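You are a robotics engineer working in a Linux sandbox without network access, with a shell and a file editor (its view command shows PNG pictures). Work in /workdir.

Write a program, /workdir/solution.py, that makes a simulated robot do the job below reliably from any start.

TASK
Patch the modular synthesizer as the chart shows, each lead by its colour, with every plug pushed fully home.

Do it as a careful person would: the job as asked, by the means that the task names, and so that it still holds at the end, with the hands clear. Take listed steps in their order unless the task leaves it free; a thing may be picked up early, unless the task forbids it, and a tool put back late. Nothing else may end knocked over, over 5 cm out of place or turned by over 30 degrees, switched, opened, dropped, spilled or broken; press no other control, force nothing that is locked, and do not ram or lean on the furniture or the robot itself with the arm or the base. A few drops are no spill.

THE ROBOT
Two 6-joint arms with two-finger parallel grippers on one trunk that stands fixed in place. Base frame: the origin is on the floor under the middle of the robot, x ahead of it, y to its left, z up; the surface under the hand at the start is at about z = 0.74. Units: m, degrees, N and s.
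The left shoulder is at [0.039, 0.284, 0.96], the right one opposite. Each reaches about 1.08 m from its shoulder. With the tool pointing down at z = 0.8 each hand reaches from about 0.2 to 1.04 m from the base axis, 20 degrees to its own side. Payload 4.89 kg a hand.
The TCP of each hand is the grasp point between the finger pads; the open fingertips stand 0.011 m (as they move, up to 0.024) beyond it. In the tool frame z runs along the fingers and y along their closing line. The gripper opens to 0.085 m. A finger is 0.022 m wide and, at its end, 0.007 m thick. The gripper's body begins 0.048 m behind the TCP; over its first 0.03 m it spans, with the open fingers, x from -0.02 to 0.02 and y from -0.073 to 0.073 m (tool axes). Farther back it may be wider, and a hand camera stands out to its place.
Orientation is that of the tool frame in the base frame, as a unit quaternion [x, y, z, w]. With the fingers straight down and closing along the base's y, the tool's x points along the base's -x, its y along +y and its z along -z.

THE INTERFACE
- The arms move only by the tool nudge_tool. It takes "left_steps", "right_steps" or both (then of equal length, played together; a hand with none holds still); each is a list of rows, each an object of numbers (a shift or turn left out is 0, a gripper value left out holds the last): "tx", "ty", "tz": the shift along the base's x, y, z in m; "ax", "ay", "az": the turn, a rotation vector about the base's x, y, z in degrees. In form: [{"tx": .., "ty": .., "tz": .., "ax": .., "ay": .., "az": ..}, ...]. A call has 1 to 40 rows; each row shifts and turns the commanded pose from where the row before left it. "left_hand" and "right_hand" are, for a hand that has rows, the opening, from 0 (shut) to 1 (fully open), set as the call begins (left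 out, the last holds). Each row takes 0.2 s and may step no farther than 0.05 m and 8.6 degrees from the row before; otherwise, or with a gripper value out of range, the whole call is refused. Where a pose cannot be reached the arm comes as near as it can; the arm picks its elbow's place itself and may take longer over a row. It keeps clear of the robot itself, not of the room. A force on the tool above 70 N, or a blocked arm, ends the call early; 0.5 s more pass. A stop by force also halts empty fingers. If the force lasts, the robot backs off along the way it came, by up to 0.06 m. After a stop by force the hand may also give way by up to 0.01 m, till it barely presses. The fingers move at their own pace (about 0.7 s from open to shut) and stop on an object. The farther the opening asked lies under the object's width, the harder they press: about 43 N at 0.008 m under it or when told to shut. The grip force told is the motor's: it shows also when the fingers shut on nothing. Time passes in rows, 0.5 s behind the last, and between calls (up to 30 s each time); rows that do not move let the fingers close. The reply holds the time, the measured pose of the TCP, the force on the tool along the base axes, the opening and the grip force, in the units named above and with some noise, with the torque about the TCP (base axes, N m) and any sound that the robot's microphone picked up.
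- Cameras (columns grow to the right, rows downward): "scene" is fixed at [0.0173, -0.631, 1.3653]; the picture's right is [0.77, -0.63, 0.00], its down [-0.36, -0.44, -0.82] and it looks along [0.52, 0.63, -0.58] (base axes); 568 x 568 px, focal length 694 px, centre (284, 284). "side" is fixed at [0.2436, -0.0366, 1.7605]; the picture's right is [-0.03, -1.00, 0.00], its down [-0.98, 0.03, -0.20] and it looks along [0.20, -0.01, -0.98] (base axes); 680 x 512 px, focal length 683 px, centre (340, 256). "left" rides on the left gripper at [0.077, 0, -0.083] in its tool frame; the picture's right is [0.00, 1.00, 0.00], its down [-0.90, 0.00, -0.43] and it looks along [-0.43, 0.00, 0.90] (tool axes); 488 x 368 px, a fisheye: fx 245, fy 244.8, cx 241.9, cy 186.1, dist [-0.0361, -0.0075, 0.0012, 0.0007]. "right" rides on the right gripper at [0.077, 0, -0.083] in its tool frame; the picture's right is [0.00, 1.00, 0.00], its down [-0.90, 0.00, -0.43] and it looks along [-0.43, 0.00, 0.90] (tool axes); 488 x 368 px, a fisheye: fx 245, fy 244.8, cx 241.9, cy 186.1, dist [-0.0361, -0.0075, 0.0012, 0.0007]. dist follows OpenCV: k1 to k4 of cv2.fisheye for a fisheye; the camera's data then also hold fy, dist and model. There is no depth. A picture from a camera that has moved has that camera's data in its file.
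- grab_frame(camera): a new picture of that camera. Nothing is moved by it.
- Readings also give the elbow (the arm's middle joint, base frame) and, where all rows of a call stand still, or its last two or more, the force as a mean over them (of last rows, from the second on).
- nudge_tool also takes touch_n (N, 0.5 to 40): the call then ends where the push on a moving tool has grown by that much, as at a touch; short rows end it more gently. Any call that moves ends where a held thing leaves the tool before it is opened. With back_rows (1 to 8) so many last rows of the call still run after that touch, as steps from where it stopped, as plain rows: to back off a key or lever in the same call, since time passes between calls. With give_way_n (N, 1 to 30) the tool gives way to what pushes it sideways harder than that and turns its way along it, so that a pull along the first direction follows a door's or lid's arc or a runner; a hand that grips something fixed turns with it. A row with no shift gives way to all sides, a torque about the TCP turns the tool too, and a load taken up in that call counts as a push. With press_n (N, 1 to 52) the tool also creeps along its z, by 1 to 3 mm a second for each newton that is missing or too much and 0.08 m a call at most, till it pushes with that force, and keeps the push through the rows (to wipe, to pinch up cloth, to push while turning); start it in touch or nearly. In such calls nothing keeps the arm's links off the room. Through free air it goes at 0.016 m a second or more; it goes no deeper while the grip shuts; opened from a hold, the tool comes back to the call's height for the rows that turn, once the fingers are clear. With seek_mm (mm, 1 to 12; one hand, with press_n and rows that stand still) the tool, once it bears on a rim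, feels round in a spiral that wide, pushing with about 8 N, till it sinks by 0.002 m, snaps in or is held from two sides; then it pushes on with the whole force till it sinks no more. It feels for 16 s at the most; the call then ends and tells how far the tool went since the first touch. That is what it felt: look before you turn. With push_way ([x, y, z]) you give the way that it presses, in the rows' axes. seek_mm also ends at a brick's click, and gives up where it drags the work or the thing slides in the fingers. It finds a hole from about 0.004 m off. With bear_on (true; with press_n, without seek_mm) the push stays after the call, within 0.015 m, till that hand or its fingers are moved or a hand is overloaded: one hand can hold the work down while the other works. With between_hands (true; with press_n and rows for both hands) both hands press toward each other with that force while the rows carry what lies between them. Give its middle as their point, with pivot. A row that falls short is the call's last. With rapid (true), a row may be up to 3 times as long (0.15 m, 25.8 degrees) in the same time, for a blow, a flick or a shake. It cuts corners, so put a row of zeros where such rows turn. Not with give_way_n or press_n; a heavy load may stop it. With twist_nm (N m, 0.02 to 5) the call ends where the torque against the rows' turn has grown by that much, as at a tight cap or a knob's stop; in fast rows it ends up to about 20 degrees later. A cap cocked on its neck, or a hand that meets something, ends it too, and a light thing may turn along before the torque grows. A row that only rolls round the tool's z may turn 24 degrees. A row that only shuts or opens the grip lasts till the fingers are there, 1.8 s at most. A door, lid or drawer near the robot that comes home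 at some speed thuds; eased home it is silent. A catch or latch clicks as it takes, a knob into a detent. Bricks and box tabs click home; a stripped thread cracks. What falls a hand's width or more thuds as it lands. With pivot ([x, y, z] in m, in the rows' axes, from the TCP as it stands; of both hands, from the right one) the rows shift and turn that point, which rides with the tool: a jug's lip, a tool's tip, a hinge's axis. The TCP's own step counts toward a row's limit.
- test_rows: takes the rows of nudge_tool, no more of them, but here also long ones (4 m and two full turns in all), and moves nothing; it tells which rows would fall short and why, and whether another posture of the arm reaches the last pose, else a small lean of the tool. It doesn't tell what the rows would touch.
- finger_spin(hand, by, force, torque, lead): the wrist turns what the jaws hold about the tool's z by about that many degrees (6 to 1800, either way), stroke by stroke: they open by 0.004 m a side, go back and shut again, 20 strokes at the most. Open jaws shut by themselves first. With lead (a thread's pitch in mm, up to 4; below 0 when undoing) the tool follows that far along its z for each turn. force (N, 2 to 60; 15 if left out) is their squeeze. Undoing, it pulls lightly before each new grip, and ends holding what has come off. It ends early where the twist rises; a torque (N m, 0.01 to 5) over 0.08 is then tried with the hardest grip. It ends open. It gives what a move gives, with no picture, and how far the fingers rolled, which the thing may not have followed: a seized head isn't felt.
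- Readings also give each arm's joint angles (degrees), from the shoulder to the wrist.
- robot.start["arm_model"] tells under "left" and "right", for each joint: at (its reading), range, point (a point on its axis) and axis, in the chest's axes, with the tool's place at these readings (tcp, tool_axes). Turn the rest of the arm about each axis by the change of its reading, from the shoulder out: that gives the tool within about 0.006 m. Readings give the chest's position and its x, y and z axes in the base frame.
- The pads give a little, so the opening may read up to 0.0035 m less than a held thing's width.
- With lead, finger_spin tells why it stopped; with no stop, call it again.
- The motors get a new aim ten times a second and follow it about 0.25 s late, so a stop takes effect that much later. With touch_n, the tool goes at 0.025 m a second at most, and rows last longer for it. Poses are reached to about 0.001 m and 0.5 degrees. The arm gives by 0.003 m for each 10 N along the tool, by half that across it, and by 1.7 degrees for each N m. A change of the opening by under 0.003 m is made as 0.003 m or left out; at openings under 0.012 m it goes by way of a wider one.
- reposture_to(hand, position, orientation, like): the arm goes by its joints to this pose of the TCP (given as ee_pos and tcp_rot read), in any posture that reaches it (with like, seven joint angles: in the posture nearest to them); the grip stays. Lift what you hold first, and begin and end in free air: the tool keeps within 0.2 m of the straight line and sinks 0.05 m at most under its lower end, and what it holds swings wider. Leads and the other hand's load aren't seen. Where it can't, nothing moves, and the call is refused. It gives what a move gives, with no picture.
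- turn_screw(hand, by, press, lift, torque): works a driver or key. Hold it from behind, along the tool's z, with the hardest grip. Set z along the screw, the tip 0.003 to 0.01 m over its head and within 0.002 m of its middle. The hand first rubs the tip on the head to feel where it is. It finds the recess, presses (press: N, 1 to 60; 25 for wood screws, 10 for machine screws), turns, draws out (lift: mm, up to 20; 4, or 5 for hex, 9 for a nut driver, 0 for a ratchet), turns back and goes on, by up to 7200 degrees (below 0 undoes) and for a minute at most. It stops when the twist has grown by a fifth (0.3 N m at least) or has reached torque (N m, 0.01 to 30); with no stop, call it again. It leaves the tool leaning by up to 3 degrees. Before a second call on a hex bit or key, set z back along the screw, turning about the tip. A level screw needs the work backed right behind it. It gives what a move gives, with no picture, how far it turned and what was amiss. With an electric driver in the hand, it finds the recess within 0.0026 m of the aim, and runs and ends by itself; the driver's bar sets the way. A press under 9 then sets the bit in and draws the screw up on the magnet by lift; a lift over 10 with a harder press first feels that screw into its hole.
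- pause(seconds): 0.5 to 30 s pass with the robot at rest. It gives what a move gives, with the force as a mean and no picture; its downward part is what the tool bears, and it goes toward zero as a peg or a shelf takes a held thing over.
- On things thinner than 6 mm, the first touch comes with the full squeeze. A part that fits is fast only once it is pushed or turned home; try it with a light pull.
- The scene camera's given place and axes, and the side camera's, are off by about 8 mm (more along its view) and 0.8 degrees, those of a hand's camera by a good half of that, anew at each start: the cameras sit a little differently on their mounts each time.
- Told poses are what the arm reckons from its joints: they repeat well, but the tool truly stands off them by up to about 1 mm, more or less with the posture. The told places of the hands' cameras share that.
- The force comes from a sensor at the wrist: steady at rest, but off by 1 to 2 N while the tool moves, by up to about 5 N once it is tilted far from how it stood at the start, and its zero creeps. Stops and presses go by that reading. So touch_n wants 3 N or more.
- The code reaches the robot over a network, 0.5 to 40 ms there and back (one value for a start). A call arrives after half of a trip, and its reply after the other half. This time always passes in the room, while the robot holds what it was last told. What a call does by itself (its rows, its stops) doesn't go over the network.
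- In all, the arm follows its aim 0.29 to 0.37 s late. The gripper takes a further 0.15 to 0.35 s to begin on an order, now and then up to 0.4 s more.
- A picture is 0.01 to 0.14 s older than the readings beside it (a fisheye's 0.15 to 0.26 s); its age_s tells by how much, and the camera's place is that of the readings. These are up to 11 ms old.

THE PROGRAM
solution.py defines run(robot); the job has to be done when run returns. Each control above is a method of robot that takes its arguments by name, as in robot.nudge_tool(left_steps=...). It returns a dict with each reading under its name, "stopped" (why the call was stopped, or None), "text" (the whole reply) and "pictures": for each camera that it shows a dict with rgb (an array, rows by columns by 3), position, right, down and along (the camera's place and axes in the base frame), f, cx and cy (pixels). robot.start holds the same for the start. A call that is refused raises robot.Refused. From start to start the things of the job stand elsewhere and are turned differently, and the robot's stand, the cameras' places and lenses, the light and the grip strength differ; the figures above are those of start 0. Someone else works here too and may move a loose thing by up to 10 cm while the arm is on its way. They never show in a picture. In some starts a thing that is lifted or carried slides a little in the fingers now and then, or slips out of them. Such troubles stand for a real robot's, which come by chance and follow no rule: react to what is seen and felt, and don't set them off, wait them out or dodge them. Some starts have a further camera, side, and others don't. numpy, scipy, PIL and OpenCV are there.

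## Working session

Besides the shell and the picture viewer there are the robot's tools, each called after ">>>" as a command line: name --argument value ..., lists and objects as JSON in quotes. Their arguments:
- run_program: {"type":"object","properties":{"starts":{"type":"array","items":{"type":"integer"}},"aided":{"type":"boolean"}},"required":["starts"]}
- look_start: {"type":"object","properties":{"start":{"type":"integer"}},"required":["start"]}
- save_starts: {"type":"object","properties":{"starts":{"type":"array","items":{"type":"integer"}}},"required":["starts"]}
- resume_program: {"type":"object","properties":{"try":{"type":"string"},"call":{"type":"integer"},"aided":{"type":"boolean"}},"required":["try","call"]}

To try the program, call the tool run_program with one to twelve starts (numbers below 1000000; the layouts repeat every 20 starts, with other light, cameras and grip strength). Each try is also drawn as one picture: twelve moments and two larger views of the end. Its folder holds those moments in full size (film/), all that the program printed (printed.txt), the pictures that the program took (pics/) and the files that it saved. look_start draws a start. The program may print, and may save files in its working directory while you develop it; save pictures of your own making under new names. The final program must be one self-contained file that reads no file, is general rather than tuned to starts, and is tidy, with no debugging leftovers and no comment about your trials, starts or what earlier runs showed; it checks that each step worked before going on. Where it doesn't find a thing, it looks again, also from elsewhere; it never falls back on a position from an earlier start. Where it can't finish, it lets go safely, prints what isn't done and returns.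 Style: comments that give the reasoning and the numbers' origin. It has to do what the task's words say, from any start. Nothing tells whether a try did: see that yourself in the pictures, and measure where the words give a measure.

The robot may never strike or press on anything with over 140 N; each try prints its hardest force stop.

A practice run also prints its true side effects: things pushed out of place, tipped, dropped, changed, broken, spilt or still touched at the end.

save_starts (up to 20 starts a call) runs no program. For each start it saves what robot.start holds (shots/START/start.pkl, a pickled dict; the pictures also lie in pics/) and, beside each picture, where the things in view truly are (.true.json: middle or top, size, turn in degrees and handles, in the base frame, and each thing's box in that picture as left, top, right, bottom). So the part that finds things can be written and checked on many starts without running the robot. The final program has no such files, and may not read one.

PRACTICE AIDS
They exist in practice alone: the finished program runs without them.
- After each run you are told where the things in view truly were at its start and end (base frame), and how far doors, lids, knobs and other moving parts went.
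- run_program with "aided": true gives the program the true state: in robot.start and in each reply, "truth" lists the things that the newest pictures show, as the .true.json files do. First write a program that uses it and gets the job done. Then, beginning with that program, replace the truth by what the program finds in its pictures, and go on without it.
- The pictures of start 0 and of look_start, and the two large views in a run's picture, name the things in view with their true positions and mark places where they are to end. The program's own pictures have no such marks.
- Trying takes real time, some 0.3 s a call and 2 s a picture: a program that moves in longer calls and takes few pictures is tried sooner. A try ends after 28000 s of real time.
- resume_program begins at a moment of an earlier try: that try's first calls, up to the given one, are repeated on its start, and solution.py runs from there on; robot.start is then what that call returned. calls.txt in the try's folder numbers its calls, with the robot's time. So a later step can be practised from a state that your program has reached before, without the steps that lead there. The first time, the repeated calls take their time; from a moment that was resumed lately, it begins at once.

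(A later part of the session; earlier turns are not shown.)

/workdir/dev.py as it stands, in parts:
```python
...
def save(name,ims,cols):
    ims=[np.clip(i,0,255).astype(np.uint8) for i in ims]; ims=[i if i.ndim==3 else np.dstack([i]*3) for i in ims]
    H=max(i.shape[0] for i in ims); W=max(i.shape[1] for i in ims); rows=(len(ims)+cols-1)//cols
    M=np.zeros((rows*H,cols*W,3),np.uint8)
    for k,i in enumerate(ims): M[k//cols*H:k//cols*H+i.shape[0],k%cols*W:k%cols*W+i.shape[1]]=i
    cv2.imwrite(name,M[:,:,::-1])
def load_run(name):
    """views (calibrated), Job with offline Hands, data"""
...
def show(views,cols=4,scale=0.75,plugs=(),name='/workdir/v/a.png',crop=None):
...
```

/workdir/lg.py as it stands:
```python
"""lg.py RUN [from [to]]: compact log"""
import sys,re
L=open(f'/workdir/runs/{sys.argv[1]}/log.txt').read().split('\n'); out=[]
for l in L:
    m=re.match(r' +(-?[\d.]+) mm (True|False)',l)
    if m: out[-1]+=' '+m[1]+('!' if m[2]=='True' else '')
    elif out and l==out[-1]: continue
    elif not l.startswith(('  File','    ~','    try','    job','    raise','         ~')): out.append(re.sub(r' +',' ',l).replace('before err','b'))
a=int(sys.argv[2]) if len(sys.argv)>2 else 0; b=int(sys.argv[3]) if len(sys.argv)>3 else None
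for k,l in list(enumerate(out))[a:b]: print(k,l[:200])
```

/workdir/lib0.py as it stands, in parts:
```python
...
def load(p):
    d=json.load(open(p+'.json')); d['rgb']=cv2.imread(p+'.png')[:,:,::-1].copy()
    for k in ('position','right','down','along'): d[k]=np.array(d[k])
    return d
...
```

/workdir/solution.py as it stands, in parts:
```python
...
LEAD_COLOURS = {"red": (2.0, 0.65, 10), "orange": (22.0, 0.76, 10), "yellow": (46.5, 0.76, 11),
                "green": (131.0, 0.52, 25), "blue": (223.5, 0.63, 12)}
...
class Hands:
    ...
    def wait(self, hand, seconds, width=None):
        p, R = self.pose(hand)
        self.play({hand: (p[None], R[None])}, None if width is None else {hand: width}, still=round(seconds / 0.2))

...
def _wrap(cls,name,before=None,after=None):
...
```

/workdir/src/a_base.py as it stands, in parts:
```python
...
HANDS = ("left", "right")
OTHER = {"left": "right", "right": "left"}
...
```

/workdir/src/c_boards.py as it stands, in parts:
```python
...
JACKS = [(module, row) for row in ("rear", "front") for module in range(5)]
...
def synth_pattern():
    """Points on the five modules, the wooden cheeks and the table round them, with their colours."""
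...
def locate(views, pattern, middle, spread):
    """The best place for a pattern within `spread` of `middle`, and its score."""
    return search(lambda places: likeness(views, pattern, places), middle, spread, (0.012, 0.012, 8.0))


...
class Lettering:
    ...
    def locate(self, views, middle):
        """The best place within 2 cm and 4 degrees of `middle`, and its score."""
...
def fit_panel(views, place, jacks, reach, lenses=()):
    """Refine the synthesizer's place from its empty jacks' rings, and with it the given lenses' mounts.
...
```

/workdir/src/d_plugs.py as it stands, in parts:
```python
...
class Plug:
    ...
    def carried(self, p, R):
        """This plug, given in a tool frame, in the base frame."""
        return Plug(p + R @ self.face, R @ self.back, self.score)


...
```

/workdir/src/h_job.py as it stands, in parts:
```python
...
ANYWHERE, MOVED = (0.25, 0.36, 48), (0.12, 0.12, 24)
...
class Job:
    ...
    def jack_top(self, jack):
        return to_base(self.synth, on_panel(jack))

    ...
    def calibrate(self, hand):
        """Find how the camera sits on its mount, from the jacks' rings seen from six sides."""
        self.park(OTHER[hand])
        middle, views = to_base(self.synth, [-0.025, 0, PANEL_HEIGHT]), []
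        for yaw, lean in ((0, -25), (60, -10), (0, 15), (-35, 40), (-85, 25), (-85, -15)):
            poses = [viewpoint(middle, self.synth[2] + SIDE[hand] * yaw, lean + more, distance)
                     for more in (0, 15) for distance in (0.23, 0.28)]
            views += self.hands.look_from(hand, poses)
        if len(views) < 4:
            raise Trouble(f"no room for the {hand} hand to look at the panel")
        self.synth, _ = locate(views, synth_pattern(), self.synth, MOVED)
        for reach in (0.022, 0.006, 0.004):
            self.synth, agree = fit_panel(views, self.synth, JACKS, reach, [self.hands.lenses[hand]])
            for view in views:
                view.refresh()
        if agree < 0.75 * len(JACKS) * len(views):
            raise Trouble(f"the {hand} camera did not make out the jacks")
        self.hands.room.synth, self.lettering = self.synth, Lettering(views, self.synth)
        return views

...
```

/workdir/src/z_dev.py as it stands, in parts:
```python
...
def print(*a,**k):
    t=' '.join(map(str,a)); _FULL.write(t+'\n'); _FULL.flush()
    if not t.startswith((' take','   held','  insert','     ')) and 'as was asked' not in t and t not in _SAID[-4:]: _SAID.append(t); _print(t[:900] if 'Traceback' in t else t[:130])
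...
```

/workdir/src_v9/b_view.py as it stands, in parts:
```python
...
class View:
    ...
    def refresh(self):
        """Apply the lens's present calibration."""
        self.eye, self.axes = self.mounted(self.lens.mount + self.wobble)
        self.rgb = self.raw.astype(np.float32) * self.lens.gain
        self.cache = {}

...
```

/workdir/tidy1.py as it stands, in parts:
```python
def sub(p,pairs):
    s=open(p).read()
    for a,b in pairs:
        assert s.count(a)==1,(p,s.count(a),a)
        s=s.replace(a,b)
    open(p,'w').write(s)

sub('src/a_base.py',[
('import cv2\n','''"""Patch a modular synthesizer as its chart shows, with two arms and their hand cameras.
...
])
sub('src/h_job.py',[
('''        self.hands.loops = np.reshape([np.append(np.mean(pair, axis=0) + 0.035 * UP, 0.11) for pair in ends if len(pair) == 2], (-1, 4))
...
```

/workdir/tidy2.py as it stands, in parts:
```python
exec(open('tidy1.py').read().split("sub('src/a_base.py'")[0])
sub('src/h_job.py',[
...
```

>>> run_program --starts '[3000,3021,3042,3063,3084,3105,3126,3147,3168,3189]'

```text
start 3000: the program ran to its end; ended at 1420 s after 871 calls; force stops 0; side effects: none; picture: runs/045_start3000/film.png
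truly, at the start (base frame, m): yellow lead middle [0.35, 0.212, 0.743]; yellow plug middle [0.251, 0.189, 0.746], turned -66.0 degrees; yellow plug middle [0.268, 0.153, 0.746], turned -66.0 degrees; green lead middle [0.513, -0.376, 0.743]; green plug middle [0.438, -0.306, 0.746], turned -122.0 degrees; green plug middle [0.417, -0.34, 0.746], turned -122.0 degrees; red lead middle [0.537, 0.312, 0.743]; red plug middle [0.435, 0.32, 0.746], turned -83.0 degrees; red plug middle [0.44, 0.28, 0.746], turned -83.0 degrees; blue lead middle [0.409, -0.173, 0.743]; blue plug middle [0.312, -0.142, 0.746], turned -96.0 degrees; blue plug middle [0.308, -0.182, 0.746], turned -96.0 degrees; orange lead middle [0.223, -0.15, 0.743]; orange plug middle [0.277, -0.064, 0.746], turned 159.0 degrees; orange plug middle [0.24, -0.05, 0.746], turned 159.0 degrees; polish bottle middle [0.545, 0.375, 0.795], turned -75.0 degrees
truly, at the end (base frame, m): yellow lead middle [0.467, 0.046, 0.893]; yellow plug middle [0.448, 0.019, 0.803], turned 67.0 degrees; yellow plug middle [0.435, 0.073, 0.802], turned -102.0 degrees; green lead middle [0.485, 0.028, 0.891]; green plug middle [0.461, -0.036, 0.803], turned -54.0 degrees; green plug middle [0.474, 0.083, 0.803], turned 143.0 degrees; red lead middle [0.548, -0.022, 0.868]; red plug middle [0.513, -0.081, 0.803], turned 60.0 degrees; red plug middle [0.487, 0.028, 0.803], turned -100.0 degrees; blue lead middle [0.558, -0.055, 0.866]; blue plug middle [0.5, -0.026, 0.803], turned -12.0 degrees; blue plug middle [0.526, -0.135, 0.803], turned -69.0 degrees; orange lead middle [0.476, -0.117, 0.899]; orange plug middle [0.488, -0.145, 0.803], turned 2.0 degrees; orange plug middle [0.474, -0.09, 0.803], turned 135.0 degrees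; orange block middle [0.365, -0.51, 0.785], turned -96.0 degrees
   CAUGHT c232 [ 0.33 -0.18  0.79] [0.1 0.1 0.1]
   ASIDE [ 0.18 -0.17  0.06] [ 1.26 -0.2  -0.15]
Done: every lead is patched as the chart shows, and every plug is home.
seated 10 pecks 11 takes 12
calls 871 cpu 138

start 3021: the program ran to its end; ended at 1242 s after 784 calls; force stops 0; side effects: none; picture: runs/045_start3021/film.png
truly, at the start (base frame, m): yellow lead middle [0.378, 0.285, 0.743]; yellow plug middle [0.278, 0.27, 0.746], turned -70.0 degrees; yellow plug middle [0.291, 0.233, 0.746], turned -70.0 degrees; green lead middle [0.348, -0.086, 0.743]; green plug middle [0.249, -0.109, 0.746], turned -66.0 degrees; green plug middle [0.265, -0.146, 0.746], turned -66.0 degrees; red lead middle [0.517, 0.339, 0.743]; red plug middle [0.424, 0.38, 0.746], turned -103.0 degrees; red plug middle [0.415, 0.341, 0.746], turned -103.0 degrees; blue lead middle [0.413, -0.241, 0.743]; blue plug middle [0.342, -0.168, 0.746], turned -124.0 degrees; blue plug middle [0.32, -0.201, 0.746], turned -124.0 degrees; orange lead middle [0.331, 0.023, 0.743]; orange plug middle [0.313, 0.123, 0.746], turned -159.0 degrees; orange plug middle [0.276, 0.109, 0.746], turned -159.0 degrees; patch chart middle [0.704, -0.041, 0.873], turned -85.0 degrees
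truly, at the end (base frame, m): yellow lead middle [0.461, 0.16, 0.883]; yellow plug middle [0.426, 0.129, 0.803], turned 63.0 degrees; yellow plug middle [0.419, 0.184, 0.803], turned -83.0 degrees; green lead middle [0.499, 0.122, 0.832]; green plug middle [0.459, 0.189, 0.803], turned -136.0 degrees; green plug middle [0.433, 0.073, 0.802], turned -60.0 degrees; red lead middle [0.524, 0.088, 0.825]; red plug middle [0.466, 0.134, 0.802], turned -106.0 degrees; red plug middle [0.479, 0.023, 0.803], turned -2.0 degrees; blue lead middle [0.498, 0.027, 0.891]; blue plug middle [0.486, -0.033, 0.803], turned -65.0 degrees; blue plug middle [0.473, 0.078, 0.803], turned 127.0 degrees; orange lead middle [0.447, -0.014, 0.896]; orange plug middle [0.447, -0.038, 0.803], turned 42.0 degrees; orange plug middle [0.44, 0.018, 0.803], turned -104.0 degrees; oil bottle middle [0.38, 0.47, 0.783], turned -75.0 degrees
Done: every lead is patched as the chart shows, and every plug is home.
seated 10 pecks 11 takes 10
calls 784 cpu 127

start 3042: the program ran to its end; ended at 1200 s after 760 calls; force stops 0; side effects: none; picture: runs/045_start3042/film.png
truly, at the start (base frame, m): yellow lead middle [0.529, 0.167, 0.743]; yellow plug middle [0.429, 0.149, 0.746], turned -68.0 degrees; yellow plug middle [0.443, 0.112, 0.746], turned -68.0 degrees; green lead middle [0.446, -0.352, 0.743]; green plug middle [0.349, -0.382, 0.746], turned -61.0 degrees; green plug middle [0.368, -0.417, 0.746], turned -61.0 degrees; red lead middle [0.398, 0.195, 0.743]; red plug middle [0.303, 0.157, 0.746], turned -57.0 degrees; red plug middle [0.325, 0.123, 0.746], turned -57.0 degrees; blue lead middle [0.565, -0.351, 0.743]; blue plug middle [0.479, -0.297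, 0.746], turned -110.0 degrees; blue plug middle [0.465, -0.334, 0.746], turned -110.0 degrees; orange lead middle [0.369, -0.165, 0.743]; orange plug middle [0.39, -0.066, 0.746], turned 179.0 degrees; orange plug middle [0.35, -0.065, 0.746], turned 179.0 degrees; teal block middle [0.495, -0.48, 0.77], turned -102.0 degrees
truly, at the end (base frame, m): yellow lead middle [0.518, 0.003, 0.846]; yellow plug middle [0.458, 0.001, 0.802], turned -89.0 degrees; yellow plug middle [0.477, -0.051, 0.802], turned 31.0 degrees; green lead middle [0.548, -0.031, 0.849]; green plug middle [0.495, 0.015, 0.803], turned -128.0 degrees; green plug middle [0.497, -0.104, 0.803], turned -47.0 degrees; red lead middle [0.575, -0.083, 0.874]; red plug middle [0.554, -0.142, 0.803], turned 88.0 degrees; red plug middle [0.515, -0.037, 0.803], turned -93.0 degrees; blue lead middle [0.58, -0.143, 0.885]; blue plug middle [0.573, -0.195, 0.803], turned -39.0 degrees; blue plug middle [0.534, -0.09, 0.803], turned 150.0 degrees; orange lead middle [0.569, -0.161, 0.87]; orange plug middle [0.516, -0.156, 0.802], turned 152.0 degrees; orange plug middle [0.536, -0.209, 0.803], turned -48.0 degrees; orange block middle [0.415, -0.56, 0.785], turned -96.0 degrees
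Done: every lead is patched as the chart shows, and every plug is home.
seated 10 pecks 10 takes 10
calls 760 cpu 121

start 3063: the program ran to its end; ended at 1327 s after 827 calls; force stops 0; side effects: none; picture: runs/045_start3063/film.png
truly, at the start (base frame, m): yellow lead middle [0.496, 0.279, 0.743]; yellow plug middle [0.399, 0.307, 0.746], turned -95.0 degrees; yellow plug middle [0.395, 0.267, 0.746], turned -95.0 degrees; green lead middle [0.524, -0.266, 0.743]; green plug middle [0.426, -0.239, 0.746], turned -94.0 degrees; green plug middle [0.423, -0.279, 0.746], turned -94.0 degrees; red lead middle [0.362, 0.22, 0.743]; red plug middle [0.26, 0.225, 0.746], turned -81.0 degrees; red plug middle [0.266, 0.185, 0.746], turned -81.0 degrees; blue lead middle [0.368, -0.13, 0.743]; blue plug middle [0.269, -0.106, 0.746], turned -92.0 degrees; blue plug middle [0.268, -0.146, 0.746], turned -92.0 degrees; orange lead middle [0.333, 0.011, 0.743]; orange plug middle [0.349, 0.112, 0.746], turned -177.0 degrees; orange plug middle [0.309, 0.11, 0.746], turned -177.0 degrees; patch chart middle [0.684, 0.038, 0.873], turned -105.0 degrees
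truly, at the end (base frame, m): yellow lead middle [0.429, 0.104, 0.889]; yellow plug middle [0.399, 0.082, 0.802], turned 25.0 degrees; yellow plug middle [0.4, 0.138, 0.802], turned -97.0 degrees; green lead middle [0.441, 0.081, 0.891]; green plug middle [0.398, 0.026, 0.803], turned -74.0 degrees; green plug middle [0.44, 0.137, 0.802], turned 148.0 degrees; red lead middle [0.489, 0.029, 0.824]; red plug middle [0.439, 0.081, 0.802], turned -116.0 degrees; red plug middle [0.437, -0.031, 0.803], turned 6.0 degrees; blue lead middle [0.493, -0.022, 0.842]; blue plug middle [0.438, 0.025, 0.803], turned -100.0 degrees; blue plug middle [0.436, -0.087, 0.803], turned -56.0 degrees; orange lead middle [0.382, -0.057, 0.891]; orange plug middle [0.396, -0.086, 0.802], turned 19.0 degrees; orange plug middle [0.397, -0.03, 0.803], turned -105.0 degrees; orange block middle [0.365, -0.46, 0.785], turned -96.0 degrees
   CAUGHT c233 [ 0.29 -0.15  0.79] [0.3 0.7 0.2]
   ASIDE [-0.   -0.18  0.09] [-0.39  0.43  0.99]
   NOCORD v119 yellow [ 0.349 -0.64   0.76 ]
Done: every lead is patched as the chart shows, and every plug is home.
seated 10 pecks 10 takes 11
calls 827 cpu 132

start 3084: the program ran to its end; ended at 1435 s after 887 calls; force stops 0; side effects: none; picture: runs/045_start3084/film.png
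truly, at the start (base frame, m): yellow lead middle [0.45, 0.166, 0.743]; yellow plug middle [0.352, 0.192, 0.746], turned -94.0 degrees; yellow plug middle [0.35, 0.152, 0.746], turned -94.0 degrees; green lead middle [0.587, -0.34, 0.743]; green plug middle [0.512, -0.271, 0.746], turned -121.0 degrees; green plug middle [0.491, -0.305, 0.746], turned -121.0 degrees; red lead middle [0.603, 0.294, 0.743]; red plug middle [0.504, 0.317, 0.746], turned -91.0 degrees; red plug middle [0.503, 0.277, 0.746], turned -91.0 degrees; blue lead middle [0.472, -0.175, 0.743]; blue plug middle [0.369, -0.181, 0.746], turned -67.0 degrees; blue plug middle [0.384, -0.217, 0.746], turned -67.0 degrees; orange lead middle [0.407, -0.005, 0.743]; orange plug middle [0.376, 0.091, 0.746], turned -151.0 degrees; orange plug middle [0.341, 0.072, 0.746], turned -151.0 degrees; polish bottle middle [0.595, 0.425, 0.795], turned -75.0 degrees
truly, at the end (base frame, m): yellow lead middle [0.55, 0.082, 0.876]; yellow plug middle [0.505, 0.114, 0.802], turned -138.0 degrees; yellow plug middle [0.509, 0.058, 0.803], turned -89.0 degrees; green lead middle [0.481, 0.069, 0.831]; green plug middle [0.514, 0.003, 0.803], turned 14.0 degrees; green plug middle [0.545, 0.117, 0.802], turned 153.0 degrees; red lead middle [0.608, 0.011, 0.852]; red plug middle [0.558, -0.05, 0.803], turned 47.0 degrees; red plug middle [0.549, 0.062, 0.803], turned -103.0 degrees; blue lead middle [0.611, -0.056, 0.842]; blue plug middle [0.554, 0.006, 0.803], turned 158.0 degrees; blue plug middle [0.562, -0.106, 0.803], turned -60.0 degrees; orange lead middle [0.532, -0.085, 0.895]; orange plug middle [0.522, -0.109, 0.803], turned 28.0 degrees; orange plug middle [0.518, -0.053, 0.803], turned -107.0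 degrees; orange block middle [0.415, -0.46, 0.785], turned -96.0 degrees
   CAUGHT c693 [0.37 0.19 0.78] [0.3 0.7 0.2]
   ASIDE [-0.02  0.24  0.09] [ 0.57 -1.77 -0.6 ]
Done: every lead is patched as the chart shows, and every plug is home.
seated 10 pecks 12 takes 12
calls 887 cpu 144

start 3105: the program ran to its end; ended at 1239 s after 763 calls; force stops 0; side effects: none; picture: runs/045_start3105/film.png
truly, at the start (base frame, m): yellow lead middle [0.37, 0.261, 0.744]; yellow plug middle [0.271, 0.24, 0.746], turned -68.0 degrees; yellow plug middle [0.285, 0.203, 0.746], turned -67.0 degrees; green lead middle [0.497, -0.238, 0.743]; green plug middle [0.398, -0.262, 0.746], turned -65.0 degrees; green plug middle [0.415, -0.298, 0.746], turned -65.0 degrees; red lead middle [0.399, 0.32, 0.744]; red plug middle [0.299, 0.347, 0.746], turned -95.0 degrees; red plug middle [0.3, 0.309, 0.746], turned -94.0 degrees; blue lead middle [0.531, -0.163, 0.743]; blue plug middle [0.431, -0.149, 0.746], turned -87.0 degrees; blue plug middle [0.433, -0.188, 0.746], turned -87.0 degrees; orange lead middle [0.289, 0.03, 0.743]; orange plug middle [0.304, 0.131, 0.746], turned -178.0 degrees; orange plug middle [0.264, 0.129, 0.746], turned -178.0 degrees; modular synthesizer middle [0.457, 0.03, 0.772], turned -94.0 degrees
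truly, at the end (base frame, m): yellow lead middle [0.459, 0.111, 0.882]; yellow plug middle [0.419, 0.145, 0.802], turned 72.0 degrees; yellow plug middle [0.415, 0.089, 0.803], turned -118.0 degrees; green lead middle [0.47, 0.083, 0.882]; green plug middle [0.412, 0.033, 0.803], turned -73.0 degrees; green plug middle [0.459, 0.142, 0.802], turned -177.0 degrees; red lead middle [0.506, 0.021, 0.855]; red plug middle [0.448, -0.025, 0.803], turned 26.0 degrees; red plug middle [0.455, 0.086, 0.803], turned -124.0 degrees; blue lead middle [0.502, -0.034, 0.851]; blue plug middle [0.452, 0.03, 0.803], turned 179.0 degrees; blue plug middle [0.444, -0.081, 0.803], turned -71.0 degrees; orange lead middle [0.42, -0.061, 0.894]; orange plug middle [0.404, -0.079, 0.802], turned -8.0 degrees; orange plug middle [0.408, -0.023, 0.803], turned -117.0 degrees; orange block middle [0.365, -0.46, 0.785], turned -96.0 degrees
Done: every lead is patched as the chart shows, and every plug is home.
seated 10 pecks 10 takes 10
calls 763 cpu 124

start 3126: the program ran to its end; ended at 1747 s after 1015 calls; force stops 0; side effects: none; picture: runs/045_start3126/film.png
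truly, at the start (base frame, m): yellow lead middle [0.476, 0.23, 0.743]; yellow plug middle [0.378, 0.258, 0.746], turned -95.0 degrees; yellow plug middle [0.375, 0.218, 0.746], turned -95.0 degrees; green lead middle [0.435, -0.161, 0.746]; green plug middle [0.361, -0.088, 0.746], turned -111.0 degrees; green plug middle [0.347, -0.125, 0.746], turned -110.0 degrees; red lead middle [0.599, 0.317, 0.743]; red plug middle [0.523, 0.385, 0.746], turned -120.0 degrees; red plug middle [0.503, 0.351, 0.746], turned -120.0 degrees; blue lead middle [0.525, -0.099, 0.743]; blue plug middle [0.426, -0.121, 0.746], turned -66.0 degrees; blue plug middle [0.442, -0.158, 0.746], turned -66.0 degrees; orange lead middle [0.37, 0.051, 0.743]; orange plug middle [0.425, 0.136, 0.746], turned 158.0 degrees; orange plug middle [0.388, 0.151, 0.746], turned 158.0 degrees; patch chart middle [0.783, 0.02, 0.873], turned -86.0 degrees
truly, at the end (base frame, m): yellow lead middle [0.56, 0.131, 0.864]; yellow plug middle [0.507, 0.167, 0.803], turned -112.0 degrees; yellow plug middle [0.507, 0.111, 0.803], turned -40.0 degrees; green lead middle [0.529, 0.105, 0.841]; green plug middle [0.507, 0.055, 0.803], turned -97.0 degrees; green plug middle [0.547, 0.167, 0.803], turned -60.0 degrees; red lead middle [0.586, 0.056, 0.88]; red plug middle [0.548, -0.001, 0.803], turned 34.0 degrees; red plug middle [0.547, 0.111, 0.803], turned -113.0 degrees; blue lead middle [0.587, 0.01, 0.869]; blue plug middle [0.547, 0.055, 0.803], turned -84.0 degrees; blue plug middle [0.547, -0.057, 0.803], turned -73.0 degrees; orange lead middle [0.565, -0.031, 0.851]; orange plug middle [0.507, -0.001, 0.802], turned -120.0 degrees; orange plug middle [0.507, -0.057, 0.803], turned -32.0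 degrees; oil bottle middle [0.48, 0.47, 0.783], turned -75.0 degrees
   ONTOP v45 green over [ 0.417 -0.126  0.746]
   LAID c284 True [0.62 0.32 0.78] [ 0.7 -0.  -0.7]
   CAUGHT c326 [ 0.46 -0.15  0.79] [0.  0.2 0.1]
   ASIDE [-0.   -0.18  0.09] [-1.66  0.43 -1.49]
green lead: saw no green plug hanging
   MOVED v170 [-0.9  0.3  1. ]
Done: every lead is patched as the chart shows, and every plug is home.
seated 10 pecks 15 takes 13
calls 1015 cpu 196

start 3147: the program ran to its end; ended at 1217 s after 771 calls; force stops 0; side effects: none; picture: runs/045_start3147/film.png
truly, at the start (base frame, m): yellow lead middle [0.642, 0.227, 0.743]; yellow plug middle [0.542, 0.212, 0.746], turned -70.0 degrees; yellow plug middle [0.555, 0.174, 0.746], turned -70.0 degrees; green lead middle [0.531, -0.318, 0.743]; green plug middle [0.43, -0.331, 0.746], turned -71.0 degrees; green plug middle [0.443, -0.369, 0.746], turned -71.0 degrees; red lead middle [0.501, 0.233, 0.743]; red plug middle [0.4, 0.23, 0.746], turned -81.0 degrees; red plug middle [0.407, 0.191, 0.746], turned -81.0 degrees; blue lead middle [0.612, -0.254, 0.743]; blue plug middle [0.511, -0.246, 0.746], turned -84.0 degrees; blue plug middle [0.515, -0.285, 0.746], turned -81.0 degrees; orange lead middle [0.469, 0.005, 0.743]; orange plug middle [0.426, 0.097, 0.746], turned -144.0 degrees; orange plug middle [0.394, 0.073, 0.746], turned -144.0 degrees; orange block middle [0.625, -0.51, 0.785], turned -80.0 degrees
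truly, at the end (base frame, m): yellow lead middle [0.561, 0.044, 0.894]; yellow plug middle [0.539, 0.017, 0.803], turned 58.0 degrees; yellow plug middle [0.533, 0.073, 0.802], turned -105.0 degrees; green lead middle [0.522, 0.027, 0.832]; green plug middle [0.544, -0.039, 0.803], turned -70.0 degrees; green plug middle [0.573, 0.077, 0.803], turned 142.0 degrees; red lead middle [0.571, -0.032, 0.839]; red plug middle [0.589, -0.091, 0.803], turned 67.0 degrees; red plug middle [0.579, 0.021, 0.803], turned -131.0 degrees; blue lead middle [0.642, -0.09, 0.827]; blue plug middle [0.584, -0.035, 0.803], turned -169.0 degrees; blue plug middle [0.594, -0.147, 0.802], turned -64.0 degrees; orange lead middle [0.566, -0.128, 0.895]; orange plug middle [0.554, -0.15, 0.803], turned 35.0 degrees; orange plug middle [0.549, -0.094, 0.803], turned -110.0 degrees; orange block middle [0.465, -0.51, 0.785], turned -96.0 degrees
Done: every lead is patched as the chart shows, and every plug is home.
seated 10 pecks 10 takes 10
calls 771 cpu 122

start 3168: the program ran to its end; ended at 1297 s after 830 calls; force stops 0; side effects: none; picture: runs/045_start3168/film.png
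truly, at the start (base frame, m): yellow lead middle [0.524, 0.229, 0.743]; yellow plug middle [0.433, 0.273, 0.746], turned -105.0 degrees; yellow plug middle [0.423, 0.235, 0.746], turned -105.0 degrees; green lead middle [0.533, -0.268, 0.743]; green plug middle [0.44, -0.227, 0.746], turned -102.0 degrees; green plug middle [0.431, -0.267, 0.746], turned -102.0 degrees; red lead middle [0.445, 0.337, 0.743]; red plug middle [0.35, 0.376, 0.746], turned -101.0 degrees; red plug middle [0.343, 0.337, 0.746], turned -101.0 degrees; blue lead middle [0.49, -0.119, 0.743]; blue plug middle [0.396, -0.08, 0.746], turned -101.0 degrees; blue plug middle [0.388, -0.119, 0.746], turned -101.0 degrees; orange lead middle [0.308, -0.079, 0.742]; orange plug middle [0.373, -0.001, 0.746], turned 151.0 degrees; orange plug middle [0.338, 0.018, 0.746], turned 151.0 degrees; polish bottle middle [0.645, 0.475, 0.795], turned -75.0 degrees
truly, at the end (base frame, m): yellow lead middle [0.597, 0.119, 0.867]; yellow plug middle [0.548, 0.163, 0.803], turned -121.0 degrees; yellow plug middle [0.547, 0.107, 0.803], turned -63.0 degrees; green lead middle [0.531, 0.116, 0.831]; green plug middle [0.546, 0.051, 0.803], turned -4.0 degrees; green plug middle [0.588, 0.162, 0.802], turned 148.0 degrees; red lead middle [0.603, 0.045, 0.892]; red plug middle [0.586, -0.006, 0.803], turned 33.0 degrees; red plug middle [0.587, 0.106, 0.803], turned -123.0 degrees; blue lead middle [0.6, -0.003, 0.892]; blue plug middle [0.585, -0.062, 0.803], turned -71.0 degrees; blue plug middle [0.586, 0.05, 0.802], turned 130.0 degrees; orange lead middle [0.597, -0.039, 0.827]; orange plug middle [0.546, -0.005, 0.802], turned 113.0 degrees; orange plug middle [0.545, -0.061, 0.803], turned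 -60.0 degrees; oil bottle middle [0.48, 0.47, 0.783], turned -75.0 degrees
the left camera did not make out the jacks
Done: every lead is patched as the chart shows, and every plug is home.
seated 10 pecks 10 takes 11
calls 830 cpu 129

start 3189: the program ran to its end; ended at 1231 s after 768 calls; force stops 0; side effects: none; picture: runs/045_start3189/film.png
truly, at the start (base frame, m): yellow lead middle [0.606, 0.278, 0.743]; yellow plug middle [0.512, 0.316, 0.746], turned -101.0 degrees; yellow plug middle [0.505, 0.276, 0.746], turned -101.0 degrees; green lead middle [0.459, -0.113, 0.744]; green plug middle [0.357, -0.114, 0.746], turned -79.0 degrees; green plug middle [0.365, -0.153, 0.746], turned -79.0 degrees; red lead middle [0.459, 0.38, 0.743]; red plug middle [0.366, 0.336, 0.746], turned -53.0 degrees; red plug middle [0.39, 0.304, 0.746], turned -53.0 degrees; blue lead middle [0.538, -0.126, 0.744]; blue plug middle [0.437, -0.126, 0.746], turned -77.0 degrees; blue plug middle [0.444, -0.166, 0.746], turned -79.0 degrees; orange lead middle [0.398, -0.055, 0.743]; orange plug middle [0.387, 0.046, 0.746], turned -163.0 degrees; orange plug middle [0.349, 0.034, 0.746], turned -163.0 degrees; cleaner bottle middle [0.56, 0.47, 0.789], turned -75.0 degrees
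truly, at the end (base frame, m): yellow lead middle [0.604, 0.163, 0.844]; yellow plug middle [0.548, 0.188, 0.802], turned -110.0 degrees; yellow plug middle [0.544, 0.132, 0.803], turned -9.0 degrees; green lead middle [0.615, 0.109, 0.843]; green plug middle [0.588, 0.184, 0.803], turned 169.0 degrees; green plug middle [0.539, 0.076, 0.803], turned -79.0 degrees; red lead middle [0.635, 0.066, 0.837]; red plug middle [0.575, 0.017, 0.803], turned 46.0 degrees; red plug middle [0.584, 0.129, 0.803], turned -116.0 degrees; blue lead middle [0.628, 0.007, 0.836]; blue plug middle [0.579, 0.073, 0.803], turned 165.0 degrees; blue plug middle [0.57, -0.039, 0.803], turned -69.0 degrees; orange lead middle [0.534, -0.012, 0.895]; orange plug middle [0.53, -0.036, 0.802], turned 7.0 degrees; orange plug middle [0.535, 0.02, 0.803], turned -118.0 degrees; oil bottle middle [0.48, 0.47, 0.783], turned -75.0 degrees
Done: every lead is patched as the chart shows, and every plug is home.
seated 10 pecks 10 takes 10
calls 768 cpu 121
```

```bash
cd /workdir && cp -r src src_v10; grep -l "has moved" runs/0[34]*/log.txt | tr '\n' ' '; echo; echo slipped; grep -l "slipped" runs/0[34]*/log.txt | tr '\n' ' '; echo; grep -h " lead: " runs/03[6-9]*/log.txt runs/04*/log.txt | sed 's/^[a-z]* lead: //; s/\(red\|blue\|green\|orange\|yellow\|left\|right\)/X/g' | sort | uniq -c | sort -rn; python3 lg.py 045_start3126 15 52 | cut -c1-100; python3 lg.py 044_start2073 | grep insert | cut -c1-70
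```

```text
slipped
runs/032_start4/log.txt runs/033_start3/log.txt runs/035_start18/log.txt runs/038_start24/log.txt runs/039_start362/log.txt runs/042_start605/log.txt 
    136 found no X plug to take
      8 the X hand missed the X plug
      8 no room for both hands over the panel
      5 saw no X plug hanging
      4 the X hand fell short (stopped in row 12 (X hand): the arm was blocked (hand on something outside); the commanded pose is now the measuX one)
      4 lost sight of the synthesizer
      3 the plug slipped out of the X hand
      3 the X hand fell short (stopped in row 9 (X hand): the arm was blocked (hand on something outside); the commanded pose is now the measuX one)
      3 the X hand fell short (stopped in row 10 (X hand): the arm was blocked (hand on something outside); the commanded pose is now the measuX one)
      1 the cord is caught
      1 no free way to the X plug
15  up c346 [ 0.45 -0.33 1.16] [-0.1 0.7 0. ]
16  take c358 v70 blue left [0.41 0.029 0.944] 0.82 cost -1.26 slant 45 skew 0
17  held v71 r [10.6 -0.4 32.1] slant 54 lat 1 s 1.00 
18  held v71 l [12.9 -0.5 30.1] slant 50 lat -1 s 1.12 
19  insert c371 right (4, 'rear') yaw 19 14.1!
20  held v75 l [14.1 0.5 28.3] slant 52 lat -0 s 0.85 
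21  insert c399 left (2, 'rear') yaw -21 -0.7
22  held v79 l [14.4 0.1 27.5] slant 53 lat 1 s 0.81 
23  insert c413 left (2, 'rear') yaw -21 -1.1
24  held v83 l [14.2 -0.1 27.4] slant 54 lat 1 s 0.82 
25  insert c426 left (2, 'rear') yaw -21 -1.1
26  held v87 l [13. 0.1 30.5] slant 51 lat -2 s 0.65 
27  insert c440 left (2, 'rear') yaw -6 13.7!
28  take c492 v100 green left [0.653 0.322 0.744] 0.99 cost -1.08 slant 45 skew 0
29  up c518 [0.63 0.33 1.16] [-0.2 -0.1 -0.9]
30 green lead: saw no green plug hanging
31  take c554 v108 green right [ 0.414 -0.018 0.938] 0.81 cost -1.26 slant 45 skew 0
32  held v109 l [10.3 -0.5 31. ] slant 47 lat 1 s 1.00 
33  held v109 r [12.9 -1.8 27.5] slant 51 lat 3 s 0.90 
34  insert c567 left (0, 'rear') yaw -21 0.6
35  held v113 l [10.3 -0.5 31.3] slant 47 lat 2 s 0.89 
36  held v113 r [13.4 -0.6 24.7] slant 86 lat 0 s 1.02 
37  take c603 v120 green right [ 0.401 -0.016 0.953] 0.84 cost -1.26 slant 45 skew 0
38  held v121 l [12.7 -0.4 23.5] slant 77 lat -1 s 0.96 
39  held v121 r [11.9 0.2 29.3] slant 44 lat -1 s 0.97 
40  take c634 v127 green left [0.393 0.011 0.998] 0.93 cost -1.26 slant 45 skew 0
41  held v128 r [13.6 0.3 30.4] slant 44 lat -2 s 0.92 
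42  held v128 l [10.7 -0.2 33.5] slant 40 lat 0 s 0.73 
43  insert c648 left (0, 'rear') yaw -36 13.5!
44  held v132 r [13.5 -0.3 31.3] slant 43 lat -0 s 0.85 
45  insert c675 right (2, 'front') yaw 19 13.5!
46  take c727 v145 orange left [0.429 0.145 0.746] 0.99 cost -0.90 slant 45 skew 0
47  up c753 [0.42 0.12 1.16] [-0.6 0.4 0.4]
48  take c765 v148 orange right [ 0.407 -0.029 0.946] 0.92 cost -1.26 slant 45 skew 0
49  held v149 l [ 7.4 -0.7 34.9] slant 48 lat 0 s 1.15 
50  held v149 r [12. -0. 30.1] slant 46 lat 0 s 1.14 
51  insert c778 left (3, 'front') yaw -21 13.6!
5  insert c140 left (1, 'rear') yaw -13 13.3!
7  insert c167 right (3, 'rear') yaw 27 13.3!
13  insert c270 right (4, 'rear') yaw 12 13.7!
15  insert c298 left (2, 'rear') yaw -13 13.4!
21  insert c405 right (2, 'front') yaw 27 13.2!
23  insert c433 left (0, 'rear') yaw 2 13.3!
29  insert c535 left (3, 'front') yaw -13 13.6!
31  insert c563 right (4, 'front') yaw -3 7.3
33  insert c583 right (4, 'front') yaw -3 7.2
35  insert c604 right (4, 'front') yaw -3 7.4
37  insert c624 right (4, 'front') yaw -3 -0.8
39  insert c638 right (4, 'front') yaw 12 0.3
41  insert c652 right (4, 'front') yaw 12 14.2!
47  insert c771 left (0, 'front') yaw 2 13.5!
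49  insert c796 right (1, 'front') yaw 27 13.7!
```

```bash
cd /workdir && cat > t12.py <<'EOF'
from dev import *
vs,job=load_run('045_start3168')
print(job.synth,{h:(vs[6 if h=='left' else 1].lens.mount) for h in HANDS})
show(vs[2:4]+vs[6:12],cols=4,scale=0.7)
EOF
python3 t12.py
```

```text
[ 0.591   0.0497 -0.9017] {'left': array([-0.0014, -0.0016, -0.0012,  0.0026, -0.0042,  0.0178]), 'right': array([-0.0089, -0.0058, -0.0028, -0.0008,  0.0007, -0.0067])}
```

View /workdir/v/a.png

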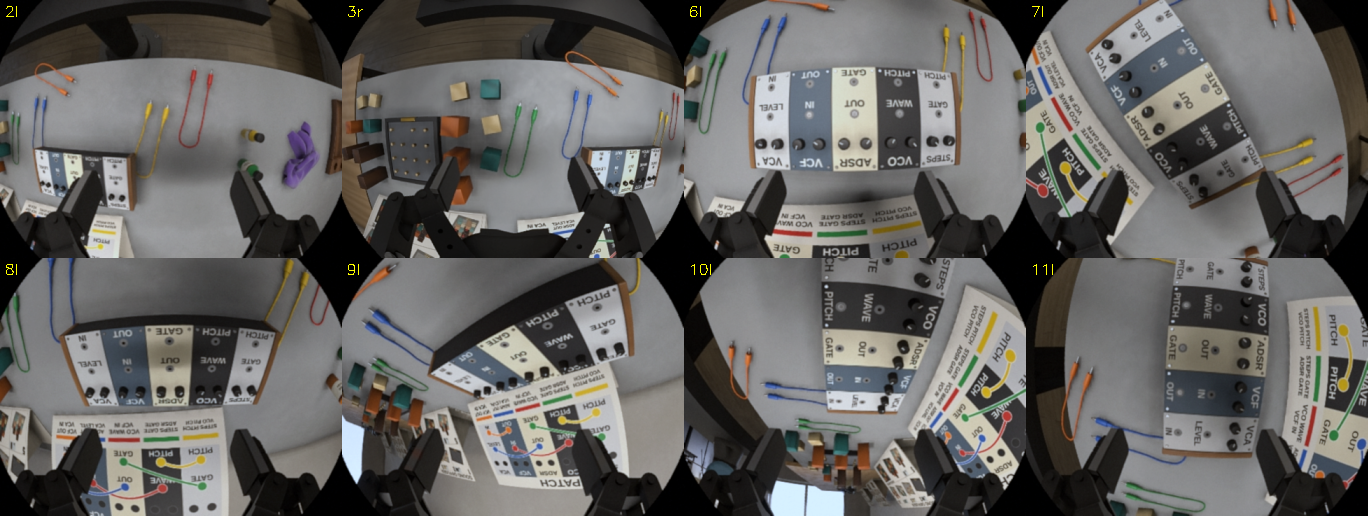

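```bash
cd /workdir && python3 lg.py 044_start2073 26 42 | cut -c1-90; cat > t12.py <<'EOF'
from dev import *
for plan in ((0.022,0.006,0.004),(0.022,0.012,0.006,0.004),(0.022,0.022,0.006,0.004)):
    vs,job=load_run('045_start3168')
    views=vs[6:12]; L=views[0].lens; L.mount=np.zeros(6)
    for v in views: v.refresh()
    place,_=locate(views,synth_pattern(),job.synth,MOVED); out=[]
    for reach in plan:
        place,agree=fit_panel(views,place,JACKS,reach,[L]); out.append((agree,L.mount[3:].round(4)))
        for v in views: v.refresh()
    print(plan,out)
import re
for r in sorted(glob.glob('runs/04[345]_*')):
    s=int(r.split('start')[1])%20
    T={}
    for f in glob.glob(f'shots/{s}/pics/*.true.json'):
        d=json.load(open(f)); d=d if isinstance(d,list) else d.get('things',d)
        for t in d:
            if t['name'].endswith('plug'): T.setdefault(t['name'].split()[0],[]).append(t.get('centre',t.get('middle')))
    done=[]
    for l in open(r+'/log.txt'):
        m=re.match(r' take c\d+ v(\d+) (\w+) \w+ \[(.*?)\]',l)
        if m and m[2] not in done and m[2] in T:
            done.append(m[2]); d=np.linalg.norm(np.array(T[m[2]])-np.array(m[3].split(),float),axis=1).min()
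            if d>0.025: print(r[5:],m[2],'%.3f'%d)
EOF
python3 t12.py
```

```text
26  take c522 v94 orange right [ 0.369 -0.026 0.948] 0.98 cost -1.26 slant 45 skew 0
27  held v95 l [ 7.4 -0.3 33.2] slant 49 lat -0 s 1.26 
28  held v95 r [10.5 0. 28.9] slant 45 lat -0 s 1.12 
29  insert c535 left (3, 'front') yaw -13 13.6!
30  held v99 r [ 9.5 -0.1 30.9] slant 48 lat -1 s 0.99 
31  insert c563 right (4, 'front') yaw -3 7.3
32  held v103 r [ 9.4 -0.2 30.8] slant 47 lat -1 s 0.99 
33  insert c583 right (4, 'front') yaw -3 7.2
34  held v107 r [ 8.7 -0.2 31.6] slant 47 lat -1 s 1.02 
35  insert c604 right (4, 'front') yaw -3 7.4
36  held v111 r [10.7 0.1 28.7] slant 42 lat -0 s 1.06 
37  insert c624 right (4, 'front') yaw -3 -0.8
38  held v115 r [ 9.3 -0.2 30.3] slant 41 lat 0 s 0.96 
39  insert c638 right (4, 'front') yaw 12 0.3
40  held v119 r [ 9.3 -0.6 31. ] slant 40 lat 0 s 0.98 
41  insert c652 right (4, 'front') yaw 12 14.2!
(0.022, 0.006, 0.004) [(6, array([ 0.0037, -0.0005,  0.0084])), (6, array([-0.0002, -0.0007,  0.0072])), (6, array([-0.0036,  0.0007,  0.0066]))]
(0.022, 0.012, 0.006, 0.004) [(6, array([ 0.0037, -0.0005,  0.0084])), (5, array([ 0.0064, -0.0041,  0.0044])), (4, array([ 0.0049, -0.0022,  0.0085])), (8, array([ 0.0065, -0.0041,  0.0086]))]
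(0.022, 0.022, 0.006, 0.004) [(6, array([ 0.0037, -0.0005,  0.0084])), (36, array([ 0.0024, -0.0043,  0.0178])), (58, array([ 0.0027, -0.0043,  0.0179])), (58, array([ 0.0027, -0.0043,  0.0179]))]
```

```bash
cd /workdir && cat > t12.py <<'EOF'
from dev import *
vs,job=load_run('044_start2073')
for n in range(564,578):
    k,kw,r=job.calls[n]
    if k=='nudge_tool': print(n,r['right_ee_pos'],r.get('right_mean force'),r['right_moment'],r['right_width'])
ims=[]
for k in (101,102,109,110,113,114):
    v=vs[k]; q=v.held['right'].carried(*v.grippers['right'][:2]) if k<0 else vs[k+4].held['right'].carried(*v.grippers['right'][:2])
    show([v],cols=1,scale=3,plugs=[q],crop=(q.middle,110),name='v/b.png'); ims.append(cv2.imread('v/b.png')[...,::-1])
v=vs[101]; show([v],cols=1,scale=3,crop=(job.jack_top((4,'front')),110),name='v/b.png'); ims.append(cv2.imread('v/b.png')[...,::-1])
v=vs[102]; show([v],cols=1,scale=3,crop=(job.jack_top((4,'front')),110),name='v/b.png'); ims.append(cv2.imread('v/b.png')[...,::-1])
save('v/a.png',ims,4)
EOF
python3 t12.py
```

```text
564 [0.4665, -0.0055, 0.8485] [-1.05, -0.54, -0.93] [0.06, -0.25, 0.08] 0.0118
565 [0.4665, -0.0056, 0.8374] [-1.06, -0.27, -1.21] [0.02, -0.27, 0.04] 0.0118
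566 [0.4668, -0.0056, 0.8307] [0.4, -1.95, 0.84] [-0.06, -0.34, 0.04] 0.0118
567 [0.4667, -0.0057, 0.8301] [1.28, -2.95, 2.69] [-0.06, -0.35, 0.05] 0.0118
568 [0.4665, -0.0055, 0.8288] [1.19, -2.57, 4.44] [-0.12, -0.36, 0.0] 0.0118
569 [0.4668, -0.0056, 0.826] [1.17, -2.71, 3.37] [-0.03, -0.36, 0.04] 0.0118
570 [0.4667, -0.0056, 0.8259] [0.48, -3.29, 8.61] [-0.05, -0.4, 0.04] 0.0118
571 [0.4666, -0.0056, 0.8259] [0.31, -3.56, 11.55] [-0.07, -0.44, 0.03] 0.0118
572 [0.4664, -0.0056, 0.8258] [0.09, -3.93, 16.24] [-0.07, -0.52, 0.04] 0.0118
573 [0.4663, -0.0056, 0.8255] [0.18, -4.29, 20.89] [-0.08, -0.59, 0.03] 0.0118
574 [0.4666, -0.0056, 0.8256] [1.05, -3.11, 9.64] [-0.04, -0.45, 0.04] 0.0118
575 [0.4667, -0.0056, 0.8257] [1.16, -2.76, 4.83] [-0.03, -0.4, 0.04] 0.0118
576 [0.4657, -0.0054, 0.8455] [-1.26, -0.5, -1.53] [0.04, -0.3, 0.04] 0.0118
```

View /workdir/v/a.png

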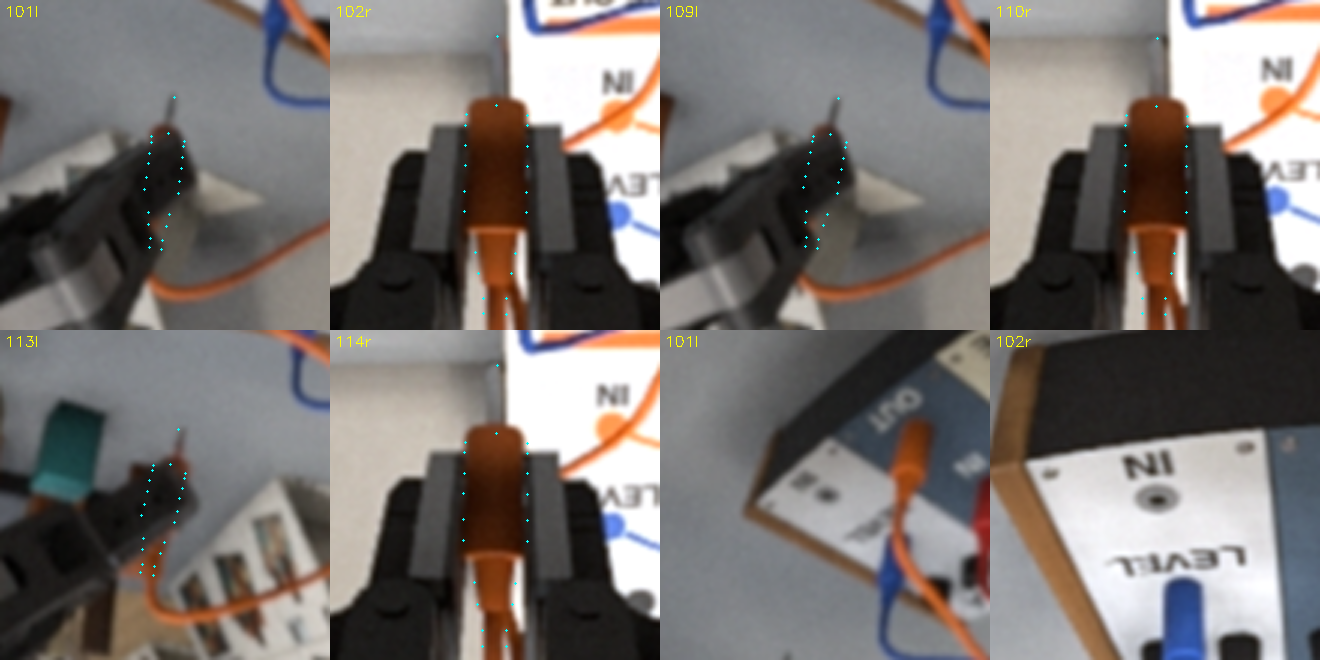

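```bash
cd /workdir && python3 - <<'EOF'
exec(open('tidy1.py').read().split("sub('src/a_base.py'")[0])
sub('src/h_job.py',[('''        for reach in (0.022, 0.006, 0.004):
''','''        for reach in (0.022, 0.022, 0.006, 0.004):      # a mount that is 2 cm off takes two wide rounds
''')])
EOF
cat > x2.py <<'EOF'

_PLAN={}; _COL=[None]
def _plan(r,s,robot):
    rng=np.random.default_rng(int(abs(robot.start['left_ee_pos'][0]*1e4+robot.start['right_ee_pos'][1]*1e7))+int(robot.start['pictures']['left']['rgb'].sum()))
    for c in rng.choice(list(LEAD_COLOURS),2,replace=False): _PLAN[str(c)]=str(rng.choice(FAULT_KINDS))
    print('PLAN',_PLAN)
FAULT_KINDS=['lift','hang','bothA','bothB','second']
_wrap(Job,'__init__',after=_plan)
_wrap(Job,'advance',before=lambda s,colour,*a:_COL.__setitem__(0,colour))
def _slip(H,hand,kind):
    if _PLAN.get(_COL[0])!=kind: return
    del _PLAN[_COL[0]]; print('   FAULT',kind,_COL[0],hand,'c%d'%H.robot.n)
    own=H.held.pop(hand); H.wait(hand,0.6,0.022); H.held[hand]=own; H.wait(hand,1.0,0.0)
_wrap(Job,'hang',after=lambda r,s,hand:_slip(s.hands,hand,'hang'))
_wrap(Job,'lift',after=lambda r,s,hand,rest:_slip(s.hands,hand,'lift'))
def _hov(r,s,hand,jack,attempt):
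    if len(s.hands.held)==2: _slip(s.hands,hand,'bothA'); _slip(s.hands,OTHER[hand],'bothB')
    else: _slip(s.hands,hand,'second')
_wrap(Job,'hover',after=_hov)
EOF
./build.sh dev && cat x2.py >> solution.py
```

```text
1983 solution.py
```

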